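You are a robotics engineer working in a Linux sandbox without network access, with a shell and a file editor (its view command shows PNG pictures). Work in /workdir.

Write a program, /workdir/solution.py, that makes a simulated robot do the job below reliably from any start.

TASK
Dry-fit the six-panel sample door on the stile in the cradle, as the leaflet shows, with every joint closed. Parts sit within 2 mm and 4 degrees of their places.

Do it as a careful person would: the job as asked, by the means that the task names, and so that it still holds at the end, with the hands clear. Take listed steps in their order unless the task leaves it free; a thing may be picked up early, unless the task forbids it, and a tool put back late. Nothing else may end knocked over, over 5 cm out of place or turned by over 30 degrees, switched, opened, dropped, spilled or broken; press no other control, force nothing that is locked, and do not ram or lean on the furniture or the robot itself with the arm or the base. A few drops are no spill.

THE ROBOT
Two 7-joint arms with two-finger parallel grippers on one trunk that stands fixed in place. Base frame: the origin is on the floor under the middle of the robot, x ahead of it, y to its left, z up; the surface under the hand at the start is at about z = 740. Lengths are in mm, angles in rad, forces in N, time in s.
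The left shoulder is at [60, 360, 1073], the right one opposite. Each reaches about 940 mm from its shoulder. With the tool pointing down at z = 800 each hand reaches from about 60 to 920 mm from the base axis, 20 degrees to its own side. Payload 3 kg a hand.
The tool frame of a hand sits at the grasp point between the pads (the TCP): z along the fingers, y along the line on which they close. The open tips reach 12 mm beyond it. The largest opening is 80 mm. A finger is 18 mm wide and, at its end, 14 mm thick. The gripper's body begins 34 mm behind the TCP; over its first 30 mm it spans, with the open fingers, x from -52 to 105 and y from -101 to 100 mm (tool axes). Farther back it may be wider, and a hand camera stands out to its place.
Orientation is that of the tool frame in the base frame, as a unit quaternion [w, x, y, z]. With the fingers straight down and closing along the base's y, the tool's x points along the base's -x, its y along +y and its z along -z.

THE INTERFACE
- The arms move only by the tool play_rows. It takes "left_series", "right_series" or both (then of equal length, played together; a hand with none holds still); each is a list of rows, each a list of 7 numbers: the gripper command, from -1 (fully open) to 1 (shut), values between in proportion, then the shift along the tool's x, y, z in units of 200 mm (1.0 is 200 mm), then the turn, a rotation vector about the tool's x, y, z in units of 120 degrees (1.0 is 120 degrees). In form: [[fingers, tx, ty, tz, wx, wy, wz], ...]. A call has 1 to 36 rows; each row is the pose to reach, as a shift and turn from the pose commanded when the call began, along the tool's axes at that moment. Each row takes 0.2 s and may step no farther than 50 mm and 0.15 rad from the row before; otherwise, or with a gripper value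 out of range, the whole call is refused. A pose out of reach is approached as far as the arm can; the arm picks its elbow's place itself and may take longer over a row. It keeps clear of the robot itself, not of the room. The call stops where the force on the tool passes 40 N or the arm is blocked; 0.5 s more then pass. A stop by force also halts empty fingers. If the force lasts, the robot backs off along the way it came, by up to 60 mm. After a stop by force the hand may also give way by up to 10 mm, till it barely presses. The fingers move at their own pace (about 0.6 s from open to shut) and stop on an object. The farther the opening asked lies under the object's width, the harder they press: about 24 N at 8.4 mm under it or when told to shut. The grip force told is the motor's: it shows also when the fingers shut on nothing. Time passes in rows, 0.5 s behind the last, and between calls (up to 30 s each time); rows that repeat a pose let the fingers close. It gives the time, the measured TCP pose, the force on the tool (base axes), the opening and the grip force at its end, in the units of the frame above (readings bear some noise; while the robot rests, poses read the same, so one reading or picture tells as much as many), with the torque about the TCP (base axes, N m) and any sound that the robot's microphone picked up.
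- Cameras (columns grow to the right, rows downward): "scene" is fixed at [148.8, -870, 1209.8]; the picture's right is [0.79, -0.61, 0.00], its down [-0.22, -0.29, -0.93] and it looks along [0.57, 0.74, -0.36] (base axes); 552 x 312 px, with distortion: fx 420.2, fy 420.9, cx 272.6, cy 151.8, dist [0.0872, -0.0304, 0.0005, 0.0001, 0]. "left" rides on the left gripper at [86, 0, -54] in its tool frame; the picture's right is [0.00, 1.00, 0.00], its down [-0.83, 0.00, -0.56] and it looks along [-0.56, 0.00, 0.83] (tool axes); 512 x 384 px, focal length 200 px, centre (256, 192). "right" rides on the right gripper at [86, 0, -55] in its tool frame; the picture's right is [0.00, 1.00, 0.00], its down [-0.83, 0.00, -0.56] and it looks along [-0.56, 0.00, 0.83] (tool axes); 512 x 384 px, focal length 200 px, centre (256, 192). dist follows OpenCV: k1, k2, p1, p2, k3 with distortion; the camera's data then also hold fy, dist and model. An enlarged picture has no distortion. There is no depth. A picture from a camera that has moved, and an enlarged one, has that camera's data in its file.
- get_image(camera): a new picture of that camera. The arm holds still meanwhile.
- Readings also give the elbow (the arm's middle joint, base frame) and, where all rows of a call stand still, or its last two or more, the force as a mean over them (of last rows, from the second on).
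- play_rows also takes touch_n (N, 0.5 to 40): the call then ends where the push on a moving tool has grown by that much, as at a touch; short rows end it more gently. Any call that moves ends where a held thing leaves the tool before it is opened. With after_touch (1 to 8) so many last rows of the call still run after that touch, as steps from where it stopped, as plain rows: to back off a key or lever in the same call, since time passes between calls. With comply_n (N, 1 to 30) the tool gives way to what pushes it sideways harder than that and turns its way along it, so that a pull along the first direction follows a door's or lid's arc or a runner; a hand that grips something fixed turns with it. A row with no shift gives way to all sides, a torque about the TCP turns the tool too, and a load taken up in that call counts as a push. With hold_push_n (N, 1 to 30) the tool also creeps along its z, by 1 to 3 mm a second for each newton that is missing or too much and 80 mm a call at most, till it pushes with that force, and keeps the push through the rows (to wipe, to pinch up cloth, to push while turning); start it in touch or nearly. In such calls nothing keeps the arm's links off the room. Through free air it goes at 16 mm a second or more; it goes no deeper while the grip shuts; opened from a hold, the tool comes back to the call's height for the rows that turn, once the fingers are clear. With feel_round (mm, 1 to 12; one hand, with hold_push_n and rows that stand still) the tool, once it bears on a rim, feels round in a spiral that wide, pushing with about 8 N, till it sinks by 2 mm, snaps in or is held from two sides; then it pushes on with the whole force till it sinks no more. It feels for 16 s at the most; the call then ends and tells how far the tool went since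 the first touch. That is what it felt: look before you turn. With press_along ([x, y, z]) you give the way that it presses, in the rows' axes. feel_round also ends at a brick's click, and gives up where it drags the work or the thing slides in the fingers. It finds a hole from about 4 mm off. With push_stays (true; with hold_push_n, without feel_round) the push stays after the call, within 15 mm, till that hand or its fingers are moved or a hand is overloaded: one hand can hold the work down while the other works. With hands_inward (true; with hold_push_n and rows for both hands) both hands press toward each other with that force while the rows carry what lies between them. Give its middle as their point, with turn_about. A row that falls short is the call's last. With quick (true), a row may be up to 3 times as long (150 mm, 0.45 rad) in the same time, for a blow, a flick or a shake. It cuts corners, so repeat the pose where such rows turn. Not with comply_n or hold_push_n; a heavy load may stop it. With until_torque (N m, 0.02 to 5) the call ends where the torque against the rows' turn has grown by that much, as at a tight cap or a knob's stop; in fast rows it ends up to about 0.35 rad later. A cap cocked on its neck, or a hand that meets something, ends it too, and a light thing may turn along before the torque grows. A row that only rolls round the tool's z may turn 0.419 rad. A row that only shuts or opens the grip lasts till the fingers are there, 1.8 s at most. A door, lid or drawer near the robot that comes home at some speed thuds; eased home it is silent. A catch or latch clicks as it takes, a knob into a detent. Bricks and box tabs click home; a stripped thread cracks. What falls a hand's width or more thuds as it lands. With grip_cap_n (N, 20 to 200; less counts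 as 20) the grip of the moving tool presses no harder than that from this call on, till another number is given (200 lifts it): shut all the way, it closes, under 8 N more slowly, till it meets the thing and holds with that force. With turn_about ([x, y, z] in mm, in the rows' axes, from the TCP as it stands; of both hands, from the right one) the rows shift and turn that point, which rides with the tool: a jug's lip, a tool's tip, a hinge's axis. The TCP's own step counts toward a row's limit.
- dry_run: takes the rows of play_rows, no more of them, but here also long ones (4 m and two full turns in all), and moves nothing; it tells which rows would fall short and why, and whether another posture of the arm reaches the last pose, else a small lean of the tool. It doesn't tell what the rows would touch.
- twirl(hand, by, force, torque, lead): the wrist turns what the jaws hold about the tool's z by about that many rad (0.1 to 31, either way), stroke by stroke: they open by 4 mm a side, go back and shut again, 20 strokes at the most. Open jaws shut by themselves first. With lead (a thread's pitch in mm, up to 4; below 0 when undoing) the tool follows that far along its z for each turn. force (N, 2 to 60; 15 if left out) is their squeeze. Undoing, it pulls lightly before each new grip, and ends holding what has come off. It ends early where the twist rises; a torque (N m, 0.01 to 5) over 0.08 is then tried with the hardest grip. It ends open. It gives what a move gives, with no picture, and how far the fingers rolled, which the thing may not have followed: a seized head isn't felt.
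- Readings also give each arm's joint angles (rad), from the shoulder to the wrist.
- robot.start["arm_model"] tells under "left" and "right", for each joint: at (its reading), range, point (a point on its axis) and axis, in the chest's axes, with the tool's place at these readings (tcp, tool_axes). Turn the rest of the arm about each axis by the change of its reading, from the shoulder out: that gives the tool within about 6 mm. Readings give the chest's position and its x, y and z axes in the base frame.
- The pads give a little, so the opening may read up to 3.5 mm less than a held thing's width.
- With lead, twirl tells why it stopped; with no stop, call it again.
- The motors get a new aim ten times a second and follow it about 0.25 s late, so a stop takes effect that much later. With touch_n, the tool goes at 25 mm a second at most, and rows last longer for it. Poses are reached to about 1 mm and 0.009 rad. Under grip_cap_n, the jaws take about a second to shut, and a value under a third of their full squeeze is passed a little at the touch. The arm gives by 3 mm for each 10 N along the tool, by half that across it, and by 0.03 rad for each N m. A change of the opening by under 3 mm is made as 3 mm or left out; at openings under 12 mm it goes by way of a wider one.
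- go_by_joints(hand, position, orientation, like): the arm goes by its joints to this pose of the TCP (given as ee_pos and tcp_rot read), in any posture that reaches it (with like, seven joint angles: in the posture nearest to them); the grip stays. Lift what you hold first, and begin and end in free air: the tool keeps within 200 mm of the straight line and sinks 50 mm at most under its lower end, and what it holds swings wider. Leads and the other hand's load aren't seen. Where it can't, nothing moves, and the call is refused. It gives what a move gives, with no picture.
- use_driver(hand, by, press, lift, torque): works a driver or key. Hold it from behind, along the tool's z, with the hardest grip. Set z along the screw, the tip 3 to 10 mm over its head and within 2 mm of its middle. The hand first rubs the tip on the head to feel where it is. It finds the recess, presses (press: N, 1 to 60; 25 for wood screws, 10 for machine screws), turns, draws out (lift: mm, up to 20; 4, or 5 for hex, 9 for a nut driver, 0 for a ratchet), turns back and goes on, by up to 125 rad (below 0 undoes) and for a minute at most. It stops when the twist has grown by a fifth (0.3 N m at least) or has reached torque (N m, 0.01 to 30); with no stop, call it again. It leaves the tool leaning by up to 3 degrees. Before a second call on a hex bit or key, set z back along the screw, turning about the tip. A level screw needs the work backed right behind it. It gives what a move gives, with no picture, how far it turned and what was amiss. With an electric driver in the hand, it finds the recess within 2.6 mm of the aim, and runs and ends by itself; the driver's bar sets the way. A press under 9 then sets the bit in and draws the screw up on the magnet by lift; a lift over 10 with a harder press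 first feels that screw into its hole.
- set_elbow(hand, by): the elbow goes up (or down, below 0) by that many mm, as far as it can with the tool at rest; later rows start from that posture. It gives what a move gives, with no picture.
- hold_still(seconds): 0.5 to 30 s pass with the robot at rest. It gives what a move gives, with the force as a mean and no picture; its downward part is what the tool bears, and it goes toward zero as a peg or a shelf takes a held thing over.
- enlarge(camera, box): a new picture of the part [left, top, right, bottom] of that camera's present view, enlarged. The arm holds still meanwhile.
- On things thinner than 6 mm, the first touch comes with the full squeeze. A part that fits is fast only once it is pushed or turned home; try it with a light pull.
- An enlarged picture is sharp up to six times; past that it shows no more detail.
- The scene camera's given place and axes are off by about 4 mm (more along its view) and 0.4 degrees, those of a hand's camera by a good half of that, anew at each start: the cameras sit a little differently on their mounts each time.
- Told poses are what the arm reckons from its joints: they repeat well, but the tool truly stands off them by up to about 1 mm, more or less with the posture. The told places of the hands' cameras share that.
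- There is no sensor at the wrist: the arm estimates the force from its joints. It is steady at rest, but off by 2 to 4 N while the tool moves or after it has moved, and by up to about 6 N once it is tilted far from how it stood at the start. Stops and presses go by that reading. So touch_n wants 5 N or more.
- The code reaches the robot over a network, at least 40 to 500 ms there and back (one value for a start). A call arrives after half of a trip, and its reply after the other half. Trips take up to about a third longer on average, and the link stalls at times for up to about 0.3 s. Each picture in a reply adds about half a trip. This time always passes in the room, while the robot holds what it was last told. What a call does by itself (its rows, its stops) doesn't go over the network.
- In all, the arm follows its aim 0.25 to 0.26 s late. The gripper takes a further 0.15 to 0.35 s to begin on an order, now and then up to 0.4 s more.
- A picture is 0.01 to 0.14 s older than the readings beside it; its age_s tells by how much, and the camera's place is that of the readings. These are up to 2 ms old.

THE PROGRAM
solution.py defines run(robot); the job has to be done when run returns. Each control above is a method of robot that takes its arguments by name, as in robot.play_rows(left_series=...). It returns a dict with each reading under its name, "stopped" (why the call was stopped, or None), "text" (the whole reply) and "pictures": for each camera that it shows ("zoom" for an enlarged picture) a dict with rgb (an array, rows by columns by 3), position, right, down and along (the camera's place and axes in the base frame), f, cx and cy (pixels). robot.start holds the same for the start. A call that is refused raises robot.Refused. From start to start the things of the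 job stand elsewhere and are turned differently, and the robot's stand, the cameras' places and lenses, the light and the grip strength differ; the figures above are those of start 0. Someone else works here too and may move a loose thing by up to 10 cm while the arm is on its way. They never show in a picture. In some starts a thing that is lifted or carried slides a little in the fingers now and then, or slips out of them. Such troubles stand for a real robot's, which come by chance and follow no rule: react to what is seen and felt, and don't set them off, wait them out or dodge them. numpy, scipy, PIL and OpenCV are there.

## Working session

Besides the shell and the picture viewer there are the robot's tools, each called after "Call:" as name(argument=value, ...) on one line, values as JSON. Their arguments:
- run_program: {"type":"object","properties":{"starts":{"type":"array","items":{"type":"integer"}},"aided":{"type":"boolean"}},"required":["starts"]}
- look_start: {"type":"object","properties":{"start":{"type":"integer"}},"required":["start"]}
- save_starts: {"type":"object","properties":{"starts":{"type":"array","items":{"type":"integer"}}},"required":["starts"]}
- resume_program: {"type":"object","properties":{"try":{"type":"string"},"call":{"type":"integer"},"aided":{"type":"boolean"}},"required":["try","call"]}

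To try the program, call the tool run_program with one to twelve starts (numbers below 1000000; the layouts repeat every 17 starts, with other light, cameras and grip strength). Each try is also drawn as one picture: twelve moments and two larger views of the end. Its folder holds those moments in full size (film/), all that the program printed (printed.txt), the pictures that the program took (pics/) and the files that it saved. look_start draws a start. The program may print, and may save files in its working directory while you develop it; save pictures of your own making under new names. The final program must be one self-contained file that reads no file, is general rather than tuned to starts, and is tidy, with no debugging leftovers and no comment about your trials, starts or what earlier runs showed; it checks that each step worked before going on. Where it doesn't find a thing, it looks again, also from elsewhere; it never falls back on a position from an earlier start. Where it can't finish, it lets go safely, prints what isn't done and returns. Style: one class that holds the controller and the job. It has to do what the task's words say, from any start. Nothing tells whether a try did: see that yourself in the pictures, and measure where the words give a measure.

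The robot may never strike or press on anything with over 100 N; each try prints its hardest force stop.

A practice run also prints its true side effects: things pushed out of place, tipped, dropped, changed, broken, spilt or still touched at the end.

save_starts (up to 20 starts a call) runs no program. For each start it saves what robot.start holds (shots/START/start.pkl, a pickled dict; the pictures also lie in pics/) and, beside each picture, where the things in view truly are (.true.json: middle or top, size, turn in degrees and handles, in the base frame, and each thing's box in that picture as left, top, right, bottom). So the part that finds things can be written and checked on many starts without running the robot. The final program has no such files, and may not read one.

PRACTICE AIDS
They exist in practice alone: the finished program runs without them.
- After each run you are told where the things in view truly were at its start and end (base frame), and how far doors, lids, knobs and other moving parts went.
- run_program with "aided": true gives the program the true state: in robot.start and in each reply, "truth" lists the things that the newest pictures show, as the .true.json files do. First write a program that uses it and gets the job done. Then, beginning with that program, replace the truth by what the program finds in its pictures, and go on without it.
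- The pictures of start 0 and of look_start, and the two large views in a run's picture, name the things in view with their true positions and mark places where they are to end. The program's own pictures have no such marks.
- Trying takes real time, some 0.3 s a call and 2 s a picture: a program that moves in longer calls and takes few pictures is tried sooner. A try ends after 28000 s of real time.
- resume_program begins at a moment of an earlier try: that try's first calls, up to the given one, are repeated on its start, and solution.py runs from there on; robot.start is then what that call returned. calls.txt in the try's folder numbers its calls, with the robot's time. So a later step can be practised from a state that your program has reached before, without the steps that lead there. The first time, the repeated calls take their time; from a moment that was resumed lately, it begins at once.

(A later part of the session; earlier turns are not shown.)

View /workdir/runs/027_start102/film.png

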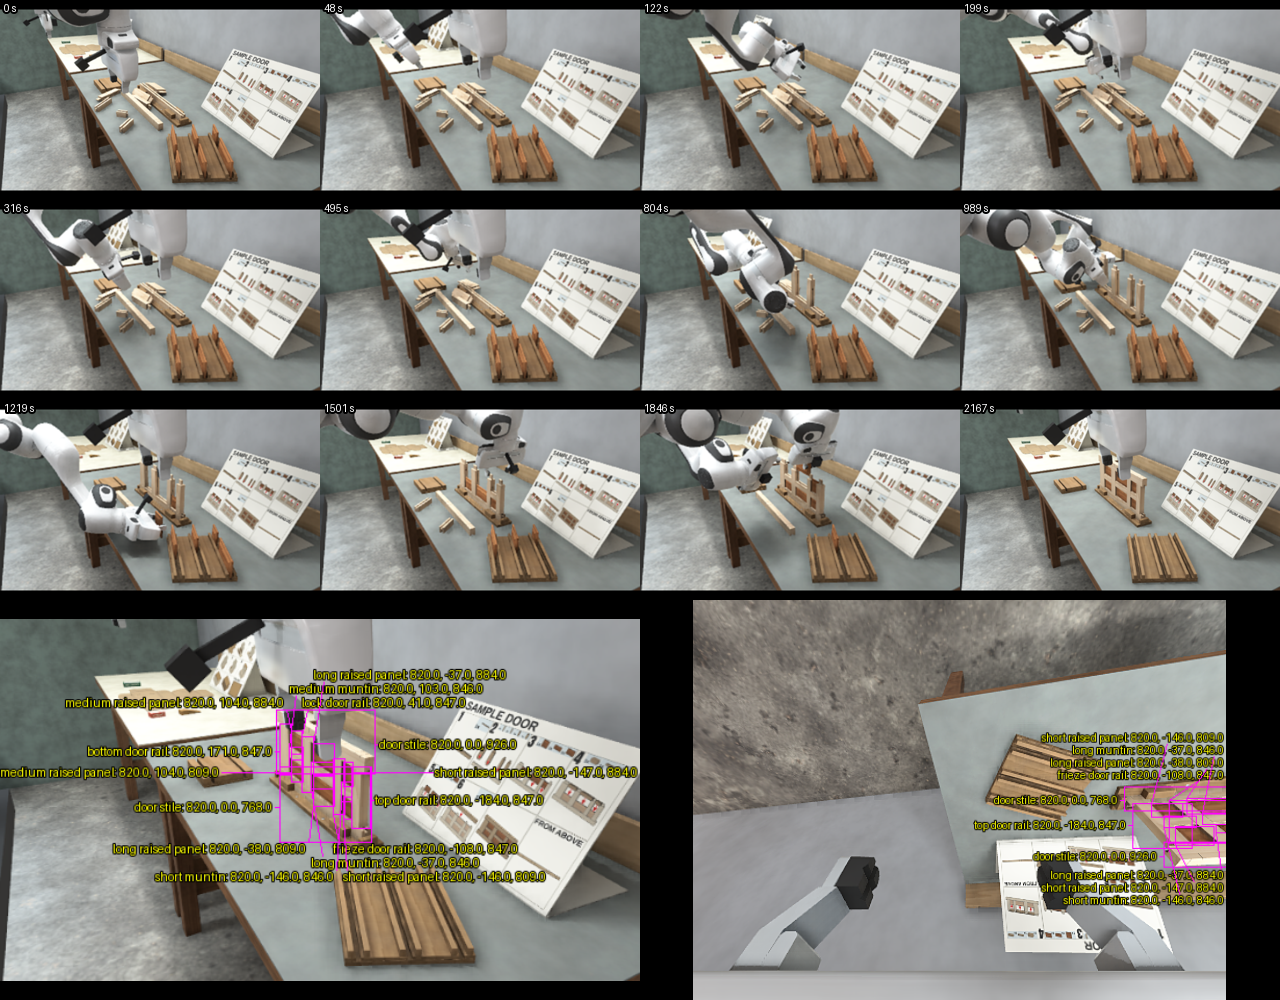

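```bash
cd /workdir && md5sum solution.py dev/final1.py && wc -l solution.py && ls runs | tail -8
```

```text
afda3455067e659f287be0aef08ea49b  solution.py
afda3455067e659f287be0aef08ea49b  dev/final1.py
2125 solution.py
026_start86
026_start90
026_start91
027_start100
027_start101
027_start102
027_start103
027_start104
```

Call:
run_program(starts=[105,106,107,108,109])

```text
start 105: the program ran to its end; ended at 2909 s after 2139 calls; force stops 0; side effects: none; picture: runs/028_start105/film.png
truly, at the start (base frame, mm): door stile middle [759.0, 83.0, 756.0], turned -86.0 degrees; bottom door rail middle [563.0, 500.0, 751.0], turned -174.0 degrees; lock door rail middle [785.0, 295.0, 787.0], turned -131.0 degrees; frieze door rail middle [658.0, 315.0, 751.0], turned -62.0 degrees; top door rail middle [837.0, 549.0, 751.0], turned 8.0 degrees; medium raised panel middle [760.0, -241.0, 779.0], turned -105.0 degrees; medium raised panel middle [728.0, -357.0, 779.0], turned -105.0 degrees; medium muntin middle [611.0, 125.0, 753.0], turned 51.0 degrees; long raised panel middle [684.0, -236.0, 779.0], turned -105.0 degrees; long raised panel middle [804.0, -363.0, 779.0], turned -105.0 degrees; long muntin middle [628.0, 233.0, 753.0], turned 27.0 degrees; short raised panel middle [652.0, -352.0, 779.0], turned -105.0 degrees; short raised panel middle [836.0, -247.0, 779.0], turned -105.0 degrees; short muntin middle [658.0, -62.0, 753.0], turned 86.0 degrees; door stile middle [820.0, 100.0, 768.0], turned -90.0 degrees; panel holder middle [744.0, -299.0, 754.0], turned -105.0 degrees
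truly, at the end (base frame, mm): door stile middle [819.0, 100.0, 926.0], turned -90.0 degrees; bottom door rail middle [819.0, 272.0, 847.0], turned -90.0 degrees; lock door rail middle [820.0, 142.0, 847.0], turned 90.0 degrees; frieze door rail middle [820.0, -7.0, 847.0], turned 90.0 degrees; top door rail middle [820.0, -84.0, 847.0], turned -90.0 degrees; medium raised panel middle [819.0, 203.0, 884.0], turned 90.0 degrees; medium raised panel middle [820.0, 204.0, 809.0], turned -90.0 degrees; medium muntin middle [819.0, 203.0, 846.0], turned 90.0 degrees; long raised panel middle [820.0, 63.0, 884.0], turned -90.0 degrees; long raised panel middle [820.0, 64.0, 809.0], turned 90.0 degrees; long muntin middle [819.0, 64.0, 846.0], turned 90.0 degrees; short raised panel middle [820.0, -45.0, 809.0], turned 90.0 degrees; short raised panel middle [819.0, -45.0, 884.0], turned -90.0 degrees; short muntin middle [820.0, -45.0, 846.0], turned 90.0 degrees; door stile middle [820.0, 100.0, 768.0], turned -90.0 degrees; rail holder middle [680.0, 445.0, 754.0], turned -90.0 degrees
Trouble: the top rail is not where it should be.
Trouble: the medium panel has been moved.
The door is fitted.

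start 106: the program ran to its end; ended at 2418 s after 2055 calls; force stops 0; side effects: none; picture: runs/028_start106/film.png
truly, at the start (base frame, mm): door stile middle [755.0, 150.0, 756.0], turned -93.0 degrees; bottom door rail middle [716.0, 626.0, 751.0], turned 87.0 degrees; lock door rail middle [903.0, 434.0, 751.0], turned -111.0 degrees; frieze door rail middle [781.0, 668.0, 751.0], turned -105.0 degrees; top door rail middle [587.0, 340.0, 751.0], turned -83.0 degrees; medium raised panel middle [726.0, -177.0, 779.0], turned -128.0 degrees; medium raised panel middle [652.0, -272.0, 779.0], turned -128.0 degrees; medium muntin middle [632.0, 219.0, 753.0], turned -106.0 degrees; long raised panel middle [658.0, -143.0, 779.0], turned -128.0 degrees; long raised panel middle [721.0, -306.0, 779.0], turned -128.0 degrees; long muntin middle [656.0, 81.0, 753.0], turned 129.0 degrees; short raised panel middle [584.0, -237.0, 779.0], turned -128.0 degrees; short raised panel middle [795.0, -212.0, 779.0], turned -128.0 degrees; short muntin middle [585.0, -25.0, 753.0], turned -111.0 degrees; door stile middle [820.0, 150.0, 768.0], turned -90.0 degrees; panel holder middle [689.0, -224.0, 754.0], turned -128.0 degrees
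truly, at the end (base frame, mm): door stile middle [820.0, 149.0, 926.0], turned -90.0 degrees; bottom door rail middle [820.0, 321.0, 847.0], turned -90.0 degrees; lock door rail middle [820.0, 191.0, 847.0], turned 90.0 degrees; frieze door rail middle [820.0, 42.0, 847.0], turned -90.0 degrees; top door rail middle [820.0, -35.0, 847.0], turned -90.0 degrees; medium raised panel middle [820.0, 253.0, 884.0], turned -90.0 degrees; medium raised panel middle [820.0, 253.0, 809.0], turned -90.0 degrees; medium muntin middle [820.0, 253.0, 846.0], turned -90.0 degrees; long raised panel middle [820.0, 112.0, 809.0], turned 90.0 degrees; long raised panel middle [819.0, 114.0, 884.0], turned -90.0 degrees; long muntin middle [820.0, 113.0, 846.0], turned -90.0 degrees; short raised panel middle [820.0, 5.0, 809.0], turned 90.0 degrees; short raised panel middle [820.0, 4.0, 884.0], turned -90.0 degrees; short muntin middle [819.0, 3.0, 846.0], turned -90.0 degrees; door stile middle [820.0, 150.0, 768.0], turned -90.0 degrees; rail holder middle [680.0, 495.0, 754.0], turned -90.0 degrees
Trouble: the frieze rail does not go in.
The door is fitted.

start 107: the program ran to its end; ended at 2066 s after 2098 calls; force stops 1, the hardest at 40 N; side effects: none; picture: runs/028_start107/film.png
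truly, at the start (base frame, mm): door stile middle [715.0, 100.0, 756.0], turned -90.0 degrees; bottom door rail middle [645.0, 72.0, 751.0], turned 10.0 degrees; lock door rail middle [782.0, 354.0, 758.0], turned -30.0 degrees; frieze door rail middle [636.0, 413.0, 779.0], turned 36.0 degrees; top door rail middle [866.0, 500.0, 751.0], turned 63.0 degrees; medium raised panel middle [648.0, -262.0, 779.0], turned -59.0 degrees; medium raised panel middle [710.0, -365.0, 779.0], turned -59.0 degrees; medium muntin middle [648.0, 294.0, 753.0], turned -76.0 degrees; long raised panel middle [591.0, -314.0, 779.0], turned -59.0 degrees; long raised panel middle [766.0, -313.0, 779.0], turned -59.0 degrees; long muntin middle [564.0, 83.0, 753.0], turned -88.0 degrees; short raised panel middle [653.0, -416.0, 779.0], turned -59.0 degrees; short raised panel middle [704.0, -210.0, 779.0], turned -59.0 degrees; short muntin middle [660.0, -94.0, 753.0], turned 127.0 degrees; door stile middle [883.0, 127.0, 756.0], turned -86.0 degrees; panel holder middle [679.0, -313.0, 754.0], turned -59.0 degrees
truly, at the end (base frame, mm): door stile middle [819.0, 99.0, 926.0], turned -90.0 degrees; bottom door rail middle [819.0, 270.0, 847.0], turned -90.0 degrees; lock door rail middle [820.0, 140.0, 847.0], turned 90.0 degrees; frieze door rail middle [820.0, -9.0, 847.0], turned -90.0 degrees; top door rail middle [820.0, -85.0, 847.0], turned -90.0 degrees; medium raised panel middle [819.0, 202.0, 884.0], turned -90.0 degrees; medium raised panel middle [820.0, 203.0, 809.0], turned -90.0 degrees; medium muntin middle [820.0, 202.0, 846.0], turned -90.0 degrees; long raised panel middle [820.0, 62.0, 884.0], turned -90.0 degrees; long raised panel middle [819.0,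 62.0, 809.0], turned 90.0 degrees; long muntin middle [819.0, 62.0, 846.0], turned 90.0 degrees; short raised panel middle [820.0, -46.0, 809.0], turned 90.0 degrees; short raised panel middle [819.0, -47.0, 884.0], turned -89.0 degrees; short muntin middle [820.0, -46.0, 846.0], turned 90.0 degrees; door stile middle [820.0, 100.0, 768.0], turned -90.0 degrees; rail holder middle [680.0, 445.0, 754.0], turned -90.0 degrees
Trouble: the right arm was stopped on its way.
The door is fitted.

start 108: the program ran to its end; ended at 7791 s after 8293 calls; force stops 0; side effects: none; picture: runs/028_start108/film.png
truly, at the start (base frame, mm): door stile middle [765.0, 0.0, 756.0], turned -90.0 degrees; bottom door rail middle [672.0, 555.0, 751.0], turned 177.0 degrees; lock door rail middle [918.0, 352.0, 751.0], turned -67.0 degrees; frieze door rail middle [591.0, 401.0, 751.0], turned 125.0 degrees; top door rail middle [651.0, 50.0, 751.0], turned -96.0 degrees; medium raised panel middle [715.0, -295.0, 779.0], turned -90.0 degrees; medium raised panel middle [715.0, -415.0, 779.0], turned -90.0 degrees; medium muntin middle [713.0, 108.0, 753.0], turned 100.0 degrees; long raised panel middle [640.0, -310.0, 779.0], turned -90.0 degrees; long raised panel middle [790.0, -400.0, 779.0], turned -90.0 degrees; long muntin middle [671.0, -169.0, 753.0], turned -163.0 degrees; short raised panel middle [640.0, -430.0, 779.0], turned -90.0 degrees; short raised panel middle [790.0, -280.0, 779.0], turned -90.0 degrees; short muntin middle [883.0, 241.0, 753.0], turned -178.0 degrees; door stile middle [870.0, 0.0, 768.0], turned -90.0 degrees; panel holder middle [715.0, -355.0, 754.0], turned -90.0 degrees
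truly, at the end (base frame, mm): door stile middle [655.0, -77.0, 759.0], turned -61.0 degrees; bottom door rail middle [896.0, 143.0, 867.0], turned -92.0 degrees; lock door rail middle [667.0, 182.0, 751.0], turned -96.0 degrees; frieze door rail middle [706.0, -571.0, 751.0], turned -95.0 degrees; top door rail middle [698.0, 92.0, 755.0], turned -106.0 degrees; medium raised panel middle [893.0, 73.0, 904.0], turned -91.0 degrees; medium raised panel middle [893.0, 76.0, 829.0], turned 88.0 degrees; medium muntin middle [893.0, 75.0, 866.0], turned -91.0 degrees; long raised panel middle [984.0, -162.0, 747.0], turned 19.0 degrees; long muntin middle [977.0, -111.0, 758.0], turned 44.0 degrees; short raised panel middle [829.0, -310.0, 758.0], turned -96.0 degrees; short raised panel middle [809.0, -184.0, 750.0], turned 95.0 degrees; short muntin middle [767.0, -188.0, 753.0], turned -84.0 degrees; door stile middle [888.0, -28.0, 788.0], turned -92.0 degrees
Trouble: the stile is not in its place.
Trouble: the stile is not in its place.
Trouble: the stile is not in its place.
Trouble: the right hand fell short.
Trouble: the stile slipped out of the left hand.
Trouble: the frieze rail is not where it should be.
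Trouble: the right hand got no hold of the top rail.
Trouble: the right hand got no hold of the top rail.
Not fitted: bottom rail, lock rail, frieze rail, top rail, stile.

start 109: the program ran to its end; ended at 1916 s after 2012 calls; force stops 0; side effects: none; picture: runs/028_start109/film.png
truly, at the start (base frame, mm): door stile middle [715.0, 100.0, 756.0], turned -90.0 degrees; bottom door rail middle [552.0, 209.0, 751.0], turned 58.0 degrees; lock door rail middle [666.0, 237.0, 751.0], turned -8.0 degrees; frieze door rail middle [570.0, 521.0, 751.0], turned 132.0 degrees; top door rail middle [697.0, 580.0, 751.0], turned -116.0 degrees; medium raised panel middle [665.0, -195.0, 779.0], turned -90.0 degrees; medium raised panel middle [665.0, -315.0, 779.0], turned -90.0 degrees; medium muntin middle [593.0, 87.0, 753.0], turned -133.0 degrees; long raised panel middle [590.0, -210.0, 779.0], turned -90.0 degrees; long raised panel middle [740.0, -300.0, 779.0], turned -90.0 degrees; long muntin middle [878.0, 72.0, 753.0], turned -84.0 degrees; short raised panel middle [590.0, -330.0, 779.0], turned -90.0 degrees; short raised panel middle [740.0, -180.0, 779.0], turned -90.0 degrees; short muntin middle [664.0, 67.0, 753.0], turned -92.0 degrees; door stile middle [820.0, 100.0, 768.0], turned -90.0 degrees; panel holder middle [665.0, -255.0, 754.0], turned -90.0 degrees
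truly, at the end (base frame, mm): door stile middle [819.0, 100.0, 926.0], turned -90.0 degrees; bottom door rail middle [820.0, 271.0, 847.0], turned -90.0 degrees; lock door rail middle [820.0, 141.0, 847.0], turned -90.0 degrees; frieze door rail middle [820.0, -8.0, 847.0], turned -89.0 degrees; top door rail middle [820.0, -84.0, 847.0], turned -90.0 degrees; medium raised panel middle [820.0, 204.0, 809.0], turned 90.0 degrees; medium raised panel middle [819.0, 203.0, 884.0], turned -90.0 degrees; medium muntin middle [819.0, 203.0, 846.0], turned 90.0 degrees; long raised panel middle [819.0, 62.0, 884.0], turned -90.0 degrees; long raised panel middle [820.0, 63.0, 809.0], turned 90.0 degrees; long muntin middle [819.0, 63.0, 846.0], turned -90.0 degrees; short raised panel middle [820.0, -47.0, 809.0], turned 90.0 degrees; short raised panel middle [820.0, -47.0, 884.0], turned -90.0 degrees; short muntin middle [820.0, -47.0, 846.0], turned -90.0 degrees; door stile middle [820.0, 100.0, 768.0], turned -90.0 degrees; rail holder middle [680.0, 445.0, 754.0], turned -90.0 degrees
Trouble: the left hand fell short.
The door is fitted.
```

View /workdir/runs/028_start108/film.png

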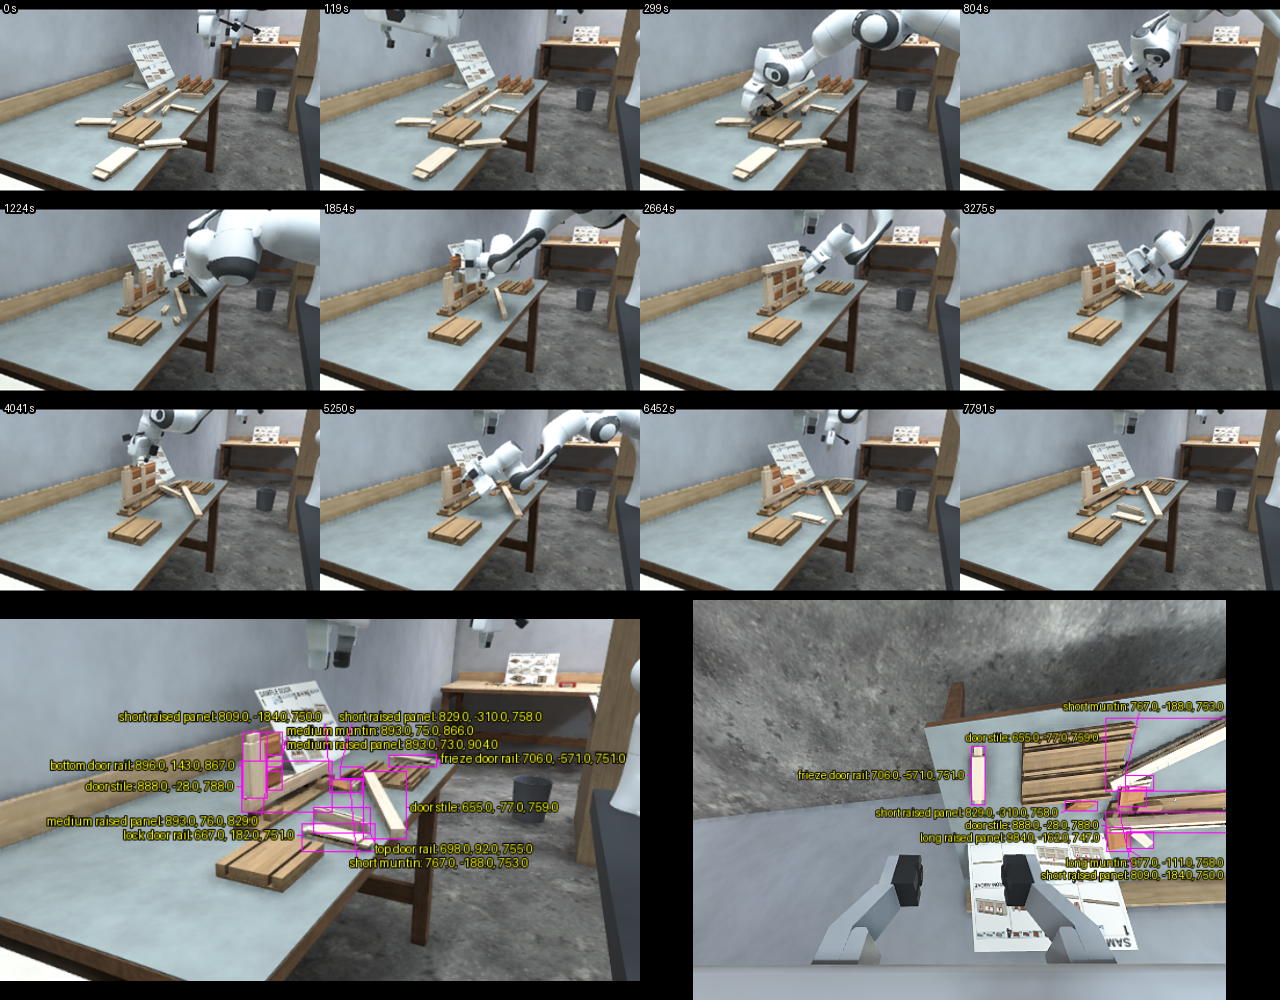

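```bash
cd /workdir && ls runs/028_start108 && ls runs/028_start108/film && ls runs/028_start108/pics | wc -l && cat runs/028_start108/printed.txt | head -50 && wc -l runs/028_start108/calls.txt && head -20 runs/028_start108/calls.txt | cut -c1-250
```

```text
calls.txt
film
film.png
pics
printed.txt
solution.py
00_0s.png
01_119s.png
02_299s.png
03_804s.png
04_1224s.png
05_1854s.png
06_2664s.png
07_3275s.png
08_4041s.png
09_5250s.png
10_6452s.png
11_7791s.png
8616
Trouble: the stile is not in its place.
Trouble: the stile is not in its place.
Trouble: the stile is not in its place.
Trouble: the right hand fell short.
Trouble: the stile slipped out of the left hand.
Trouble: the frieze rail is not where it should be.
Trouble: the right hand got no hold of the top rail.
Trouble: the right hand got no hold of the top rail.
Not fitted: bottom rail, lock rail, frieze rail, top rail, stile.
8292 runs/028_start108/calls.txt
1 2.2 s go_by_joints
2 3.8 s go_by_joints
3 5.1 s go_by_joints
4 6.4 s go_by_joints
5 7.5 s hold_still
6 7.6 s get_image
7 7.7 s enlarge
8 7.9 s enlarge
9 8.0 s enlarge
10 8.2 s enlarge
11 9.8 s go_by_joints
12 10.8 s hold_still
13 10.9 s get_image
14 11.1 s enlarge
15 11.2 s enlarge
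16 11.4 s enlarge
17 11.5 s enlarge
18 13.0 s go_by_joints
19 14.3 s go_by_joints
20 15.4 s hold_still
```

```bash
cd /workdir && python3 - <<'E'
from PIL import Image
import glob
fs=sorted(glob.glob('runs/028_start108/film/*.png'))
ims=[Image.open(f) for f in fs[5:9]]
print(ims[0].size)
w,h=ims[0].size
W=Image.new('RGB',(2*w,2*h))
for i,im in enumerate(ims): W.paste(im,((i%2)*w,(i//2)*h))
W.save('/tmp/f108.png')
E
ls runs/028_start108/pics | sed -n '1,10p'; grep -n "def " solution.py | sed -n '1,260p'
```

```text
(640, 400)
000_left.json
000_left.png
000_right.json
000_right.png
000_scene.json
000_scene.png
007_right.json
007_right.png
008_zoom.json
008_zoom.png
25:def length(v):
29:def unit(v):
33:def rot(axis, angle):
45:def frame(R=np.eye(3), p=(0, 0, 0)):
52:def shift(x=0.0, y=0.0, z=0.0):
56:def turn(axis, degrees):
60:def from_twist(v):
64:def to_twist(T):
68:def apply(T, points):
72:def apart(A, B):
78:def between(A, B, share):
82:def waypoints(corners):
87:def level(T):
92:def slides(pivot, xs, zs, angles):
106:def block(*spans):
111:def both_sides(points, axis):
115:def depth_in(planes, points):
120:def along_line(a, b, n1, n2):
127:def make_shape(pieces, boxes=None, flips=(), marks=(), twins=()):
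161:def stile_shape():
170:def rail_shape(width, grooves):
178:def muntin_shape(bay):
185:def panel_shape(bay):
192:def cradle_shape():
198:def panel_holder_shape():
203:def rail_holder_shape():
208:def leaflet_shape():
214:def finger_shape():
237:def make_thing(kind, pose):
248:def hand_boxes(gap, back=0.0):
256:def make_place(kind, x, z, entry, releases, turned=0):
264:def make_steps():
286:def make_picture(rgb, pose, f, centre, screens=()):
293:def project(picture, points):
300:def in_frame(picture, pixels, border=4):
304:def sample(image, pixels):
308:def through_box(eye, points, low, high):
316:def hidden(eye, points, things, screens=(), own=None):
337:def seen_samples(picture, thing, things):
349:def edge_profiles(picture, thing, index, span):
373:def edge_offsets(picture, thing, index, reach):
382:def mover(members, mm, degrees, pivots=None):
388:def displace(m, twist):
393:def leverage(m, picture, thing, index, pull):
400:def rough_fit(m, shown, things, pictures, span=24):
423:def fit(movers, shown, things, pictures, reaches=(1.2, 0.8, 0.6)):
447:def edge_support(thing, things, pictures, slack=0.7):
464:def solid(pose, boxes):
472:def join(*solids):
477:def solid_of(things):
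481:def clearance(a, b, enough=20.0):
518:def link_poses(hand, q):
528:def arm_solid(hand, q):
533:def within_reach(hand, tool):
540:def postures(hand, tool):
560:def strain(q):
578:def pick_from(table, index):
583:def stack(tables):
587:def grasp_bands(kind):
589:    def spread(half, step):
604:def grasps_of(kind, lean=0):
625:def fingertip_poses(point, along, pitches, yaws=(0,)):
633:def laid_flat(thing, table):
641:def best_few(options, count, random):
647:def passing_costs(givers, takers):
656:def camera_mount(pictures, gap):
680:def sight_lines(picture):
692:def edges_in_space(pictures, table):
726:def line_frames(lines):
733:def anchors(edges):
755:def guesses(kind, frames, sizes, match, things, table, count):
787:def evidence(thing, things, pictures):
795:def best_way_round(thing, things, pictures):
808:def slider(thing, pivot):
813:def lying(thing):
818:def locate(thing, things, pictures, pivot, moves=(), floor=None):
825:    def tried(pose):
848:def groove_signs(rail, things, pictures):
865:def nearest(pictures, thing, count=7):
869:    def worth(picture):
876:def edge_matcher(edges):
878:    def cell(points):
888:    def match(points, along):
898:def unexplained(edges, things):
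907:def adjust(things, pictures, fixed=(), reaches=(2, 1.5, 1, 0.7)):
916:def slot_guesses(kind, holder, things, pictures):
939:def find_things(pictures, known, earlier, table):
943:    def lacking(kind):
946:    def wanted(thing):
949:    def search(edges, kinds, least):
976:    def judge(thing, fresh=False):
1012:    def __init__(self, text, spot=None):
1020:    def __init__(self, robot):
1043:    def call(self, name, **arguments):
1057:    def tool(self, hand):
1061:    def joints(self, hand):
1064:    def gap(self, hand):
1067:    def move(self, hand, *poses, step=25, rest=0, **options):
1085:    def glide(self, hand, *poses, step=25, **options):
1095:    def settle(self, hand, pose, within=0.2):
1103:    def set_fingers(self, hand, opening):
1108:    def limb(self, hand, q=None):
1115:    def room(self, *without):
1121:    def route(self, hand, goal):
1127:        def free(q):
1132:        def way(a, b):
1135:        def cost(q):
1173:    def follow(self, hand, route):
1191:    def travel(self, hand, goal, needed=True):
1208:    def set_bias(self, hand, bias):
1211:    def back_off(self, hand):
1223:    def park(self, hand):
1226:    def reach(self, hand, paths, around):
1242:    def picture(self, hand):
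1267:    def screens(self, hand):
1271:    def view(self, target, eyes, costs, hands=HANDS, avoid=()):
1296:    def view_towards(self, target, bearing, slope, distance, points=None, **options):
1307:    def sweep(self, offset):
1323:    def circle(self, spot):
1332:    def loose(self):
1337:    def unfit(self, thing):
1340:    def lacking(self):
1343:    def borne_out(self, thing, pictures):
1355:    def survey(self, spot=None):
1378:    def observe(self, thing, pictures, pivot, moves, landmarks, floor=None):
1404:    def note_grips(self):
1407:    def track(self, thing, pictures, pivot, landmarks=(), wide=False):
1417:    def find_again(self, thing, pictures):
1422:    def joint_views(self, thing, spot, bearing=0, avoid=()):
1428:    def look_into(self, place, thing, highest, bearing):
1435:    def sort_rails(self):
1449:    def examine(self, thing):
1467:    def door(self):
1470:    def seat(self, place):
1473:    def ghost(self):
1477:    def station(self, hand, grasps, pose, rise, around):
1495:    def pickings(self, thing, around, lean=0, pose=None):
1506:    def fittings(self, hand, grasps, place, around, flips):
1520:    def meeting(self, giver, thing, give, take):
1543:    def plan(self, thing, place, starts):
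1553:        def ends(hand):
1586:    def resting(self, hand, thing, grasp, shun=NOTHING):
1610:    def grasp_held(self, hand):
1614:    def footholds(self, thing, around):
1630:    def dragging(self, thing, good, without=()):
1656:    def handier(self, paths, around, costs=0):
1667:    def close_on(self, hand, thing, grasp):
1682:    def let_go(self, hand):
1691:    def measure_hold(self, hand, pictures, landmarks=()):
1695:        def measure(wide):
1714:    def check_hold(self, hand):
1719:    def sight(self, hand, thing):
1727:    def pick_up(self, hand, thing, grasp):
1741:    def hand_over(self, giver, thing, plan):
1754:    def lay_down(self, hand, thing, spot=None):
1768:    def abandon(self, hand, thing):
1790:    def rub(self, hand, by, force, **options):
1796:    def drag(self, thing, way):
1814:    def insert(self, hand, thing, place, fitting):
1820:        def tool_at(height, nudge=(0, 0)):
1823:        def height():
1826:        def line_up(gate, nudge):
1840:        def lower(nudge):
1874:    def seat_home(self, place, thing, highest):
1891:    def press(self, thing, side, depth):
1911:    def open_places(self):
1915:    def due(self):
1921:    def height_over(self, place, thing):
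1930:    def ways_to_lift(self, thing, around):
1939:    def handy(self, thing, around, pose=None):
1944:    def in_the_way(self):
1952:    def racked(self, thing):
1957:    def lift_aside(self, thing, shun=NOTHING):
1967:    def open_up(self, thing):
1976:    def set_aside(self, thing, shun=NOTHING):
1978:        def clear(pose):
1996:    def unblock(self, thing):
2013:    def carry_on(self, hand, thing):
2024:    def fetch(self, pairs):
2035:    def advance(self):
2072:    def take_stock(self):
2092:    def note(self, trouble):
2098:    def finish(self):
2111:    def run(self):
2124:def run(robot):
```

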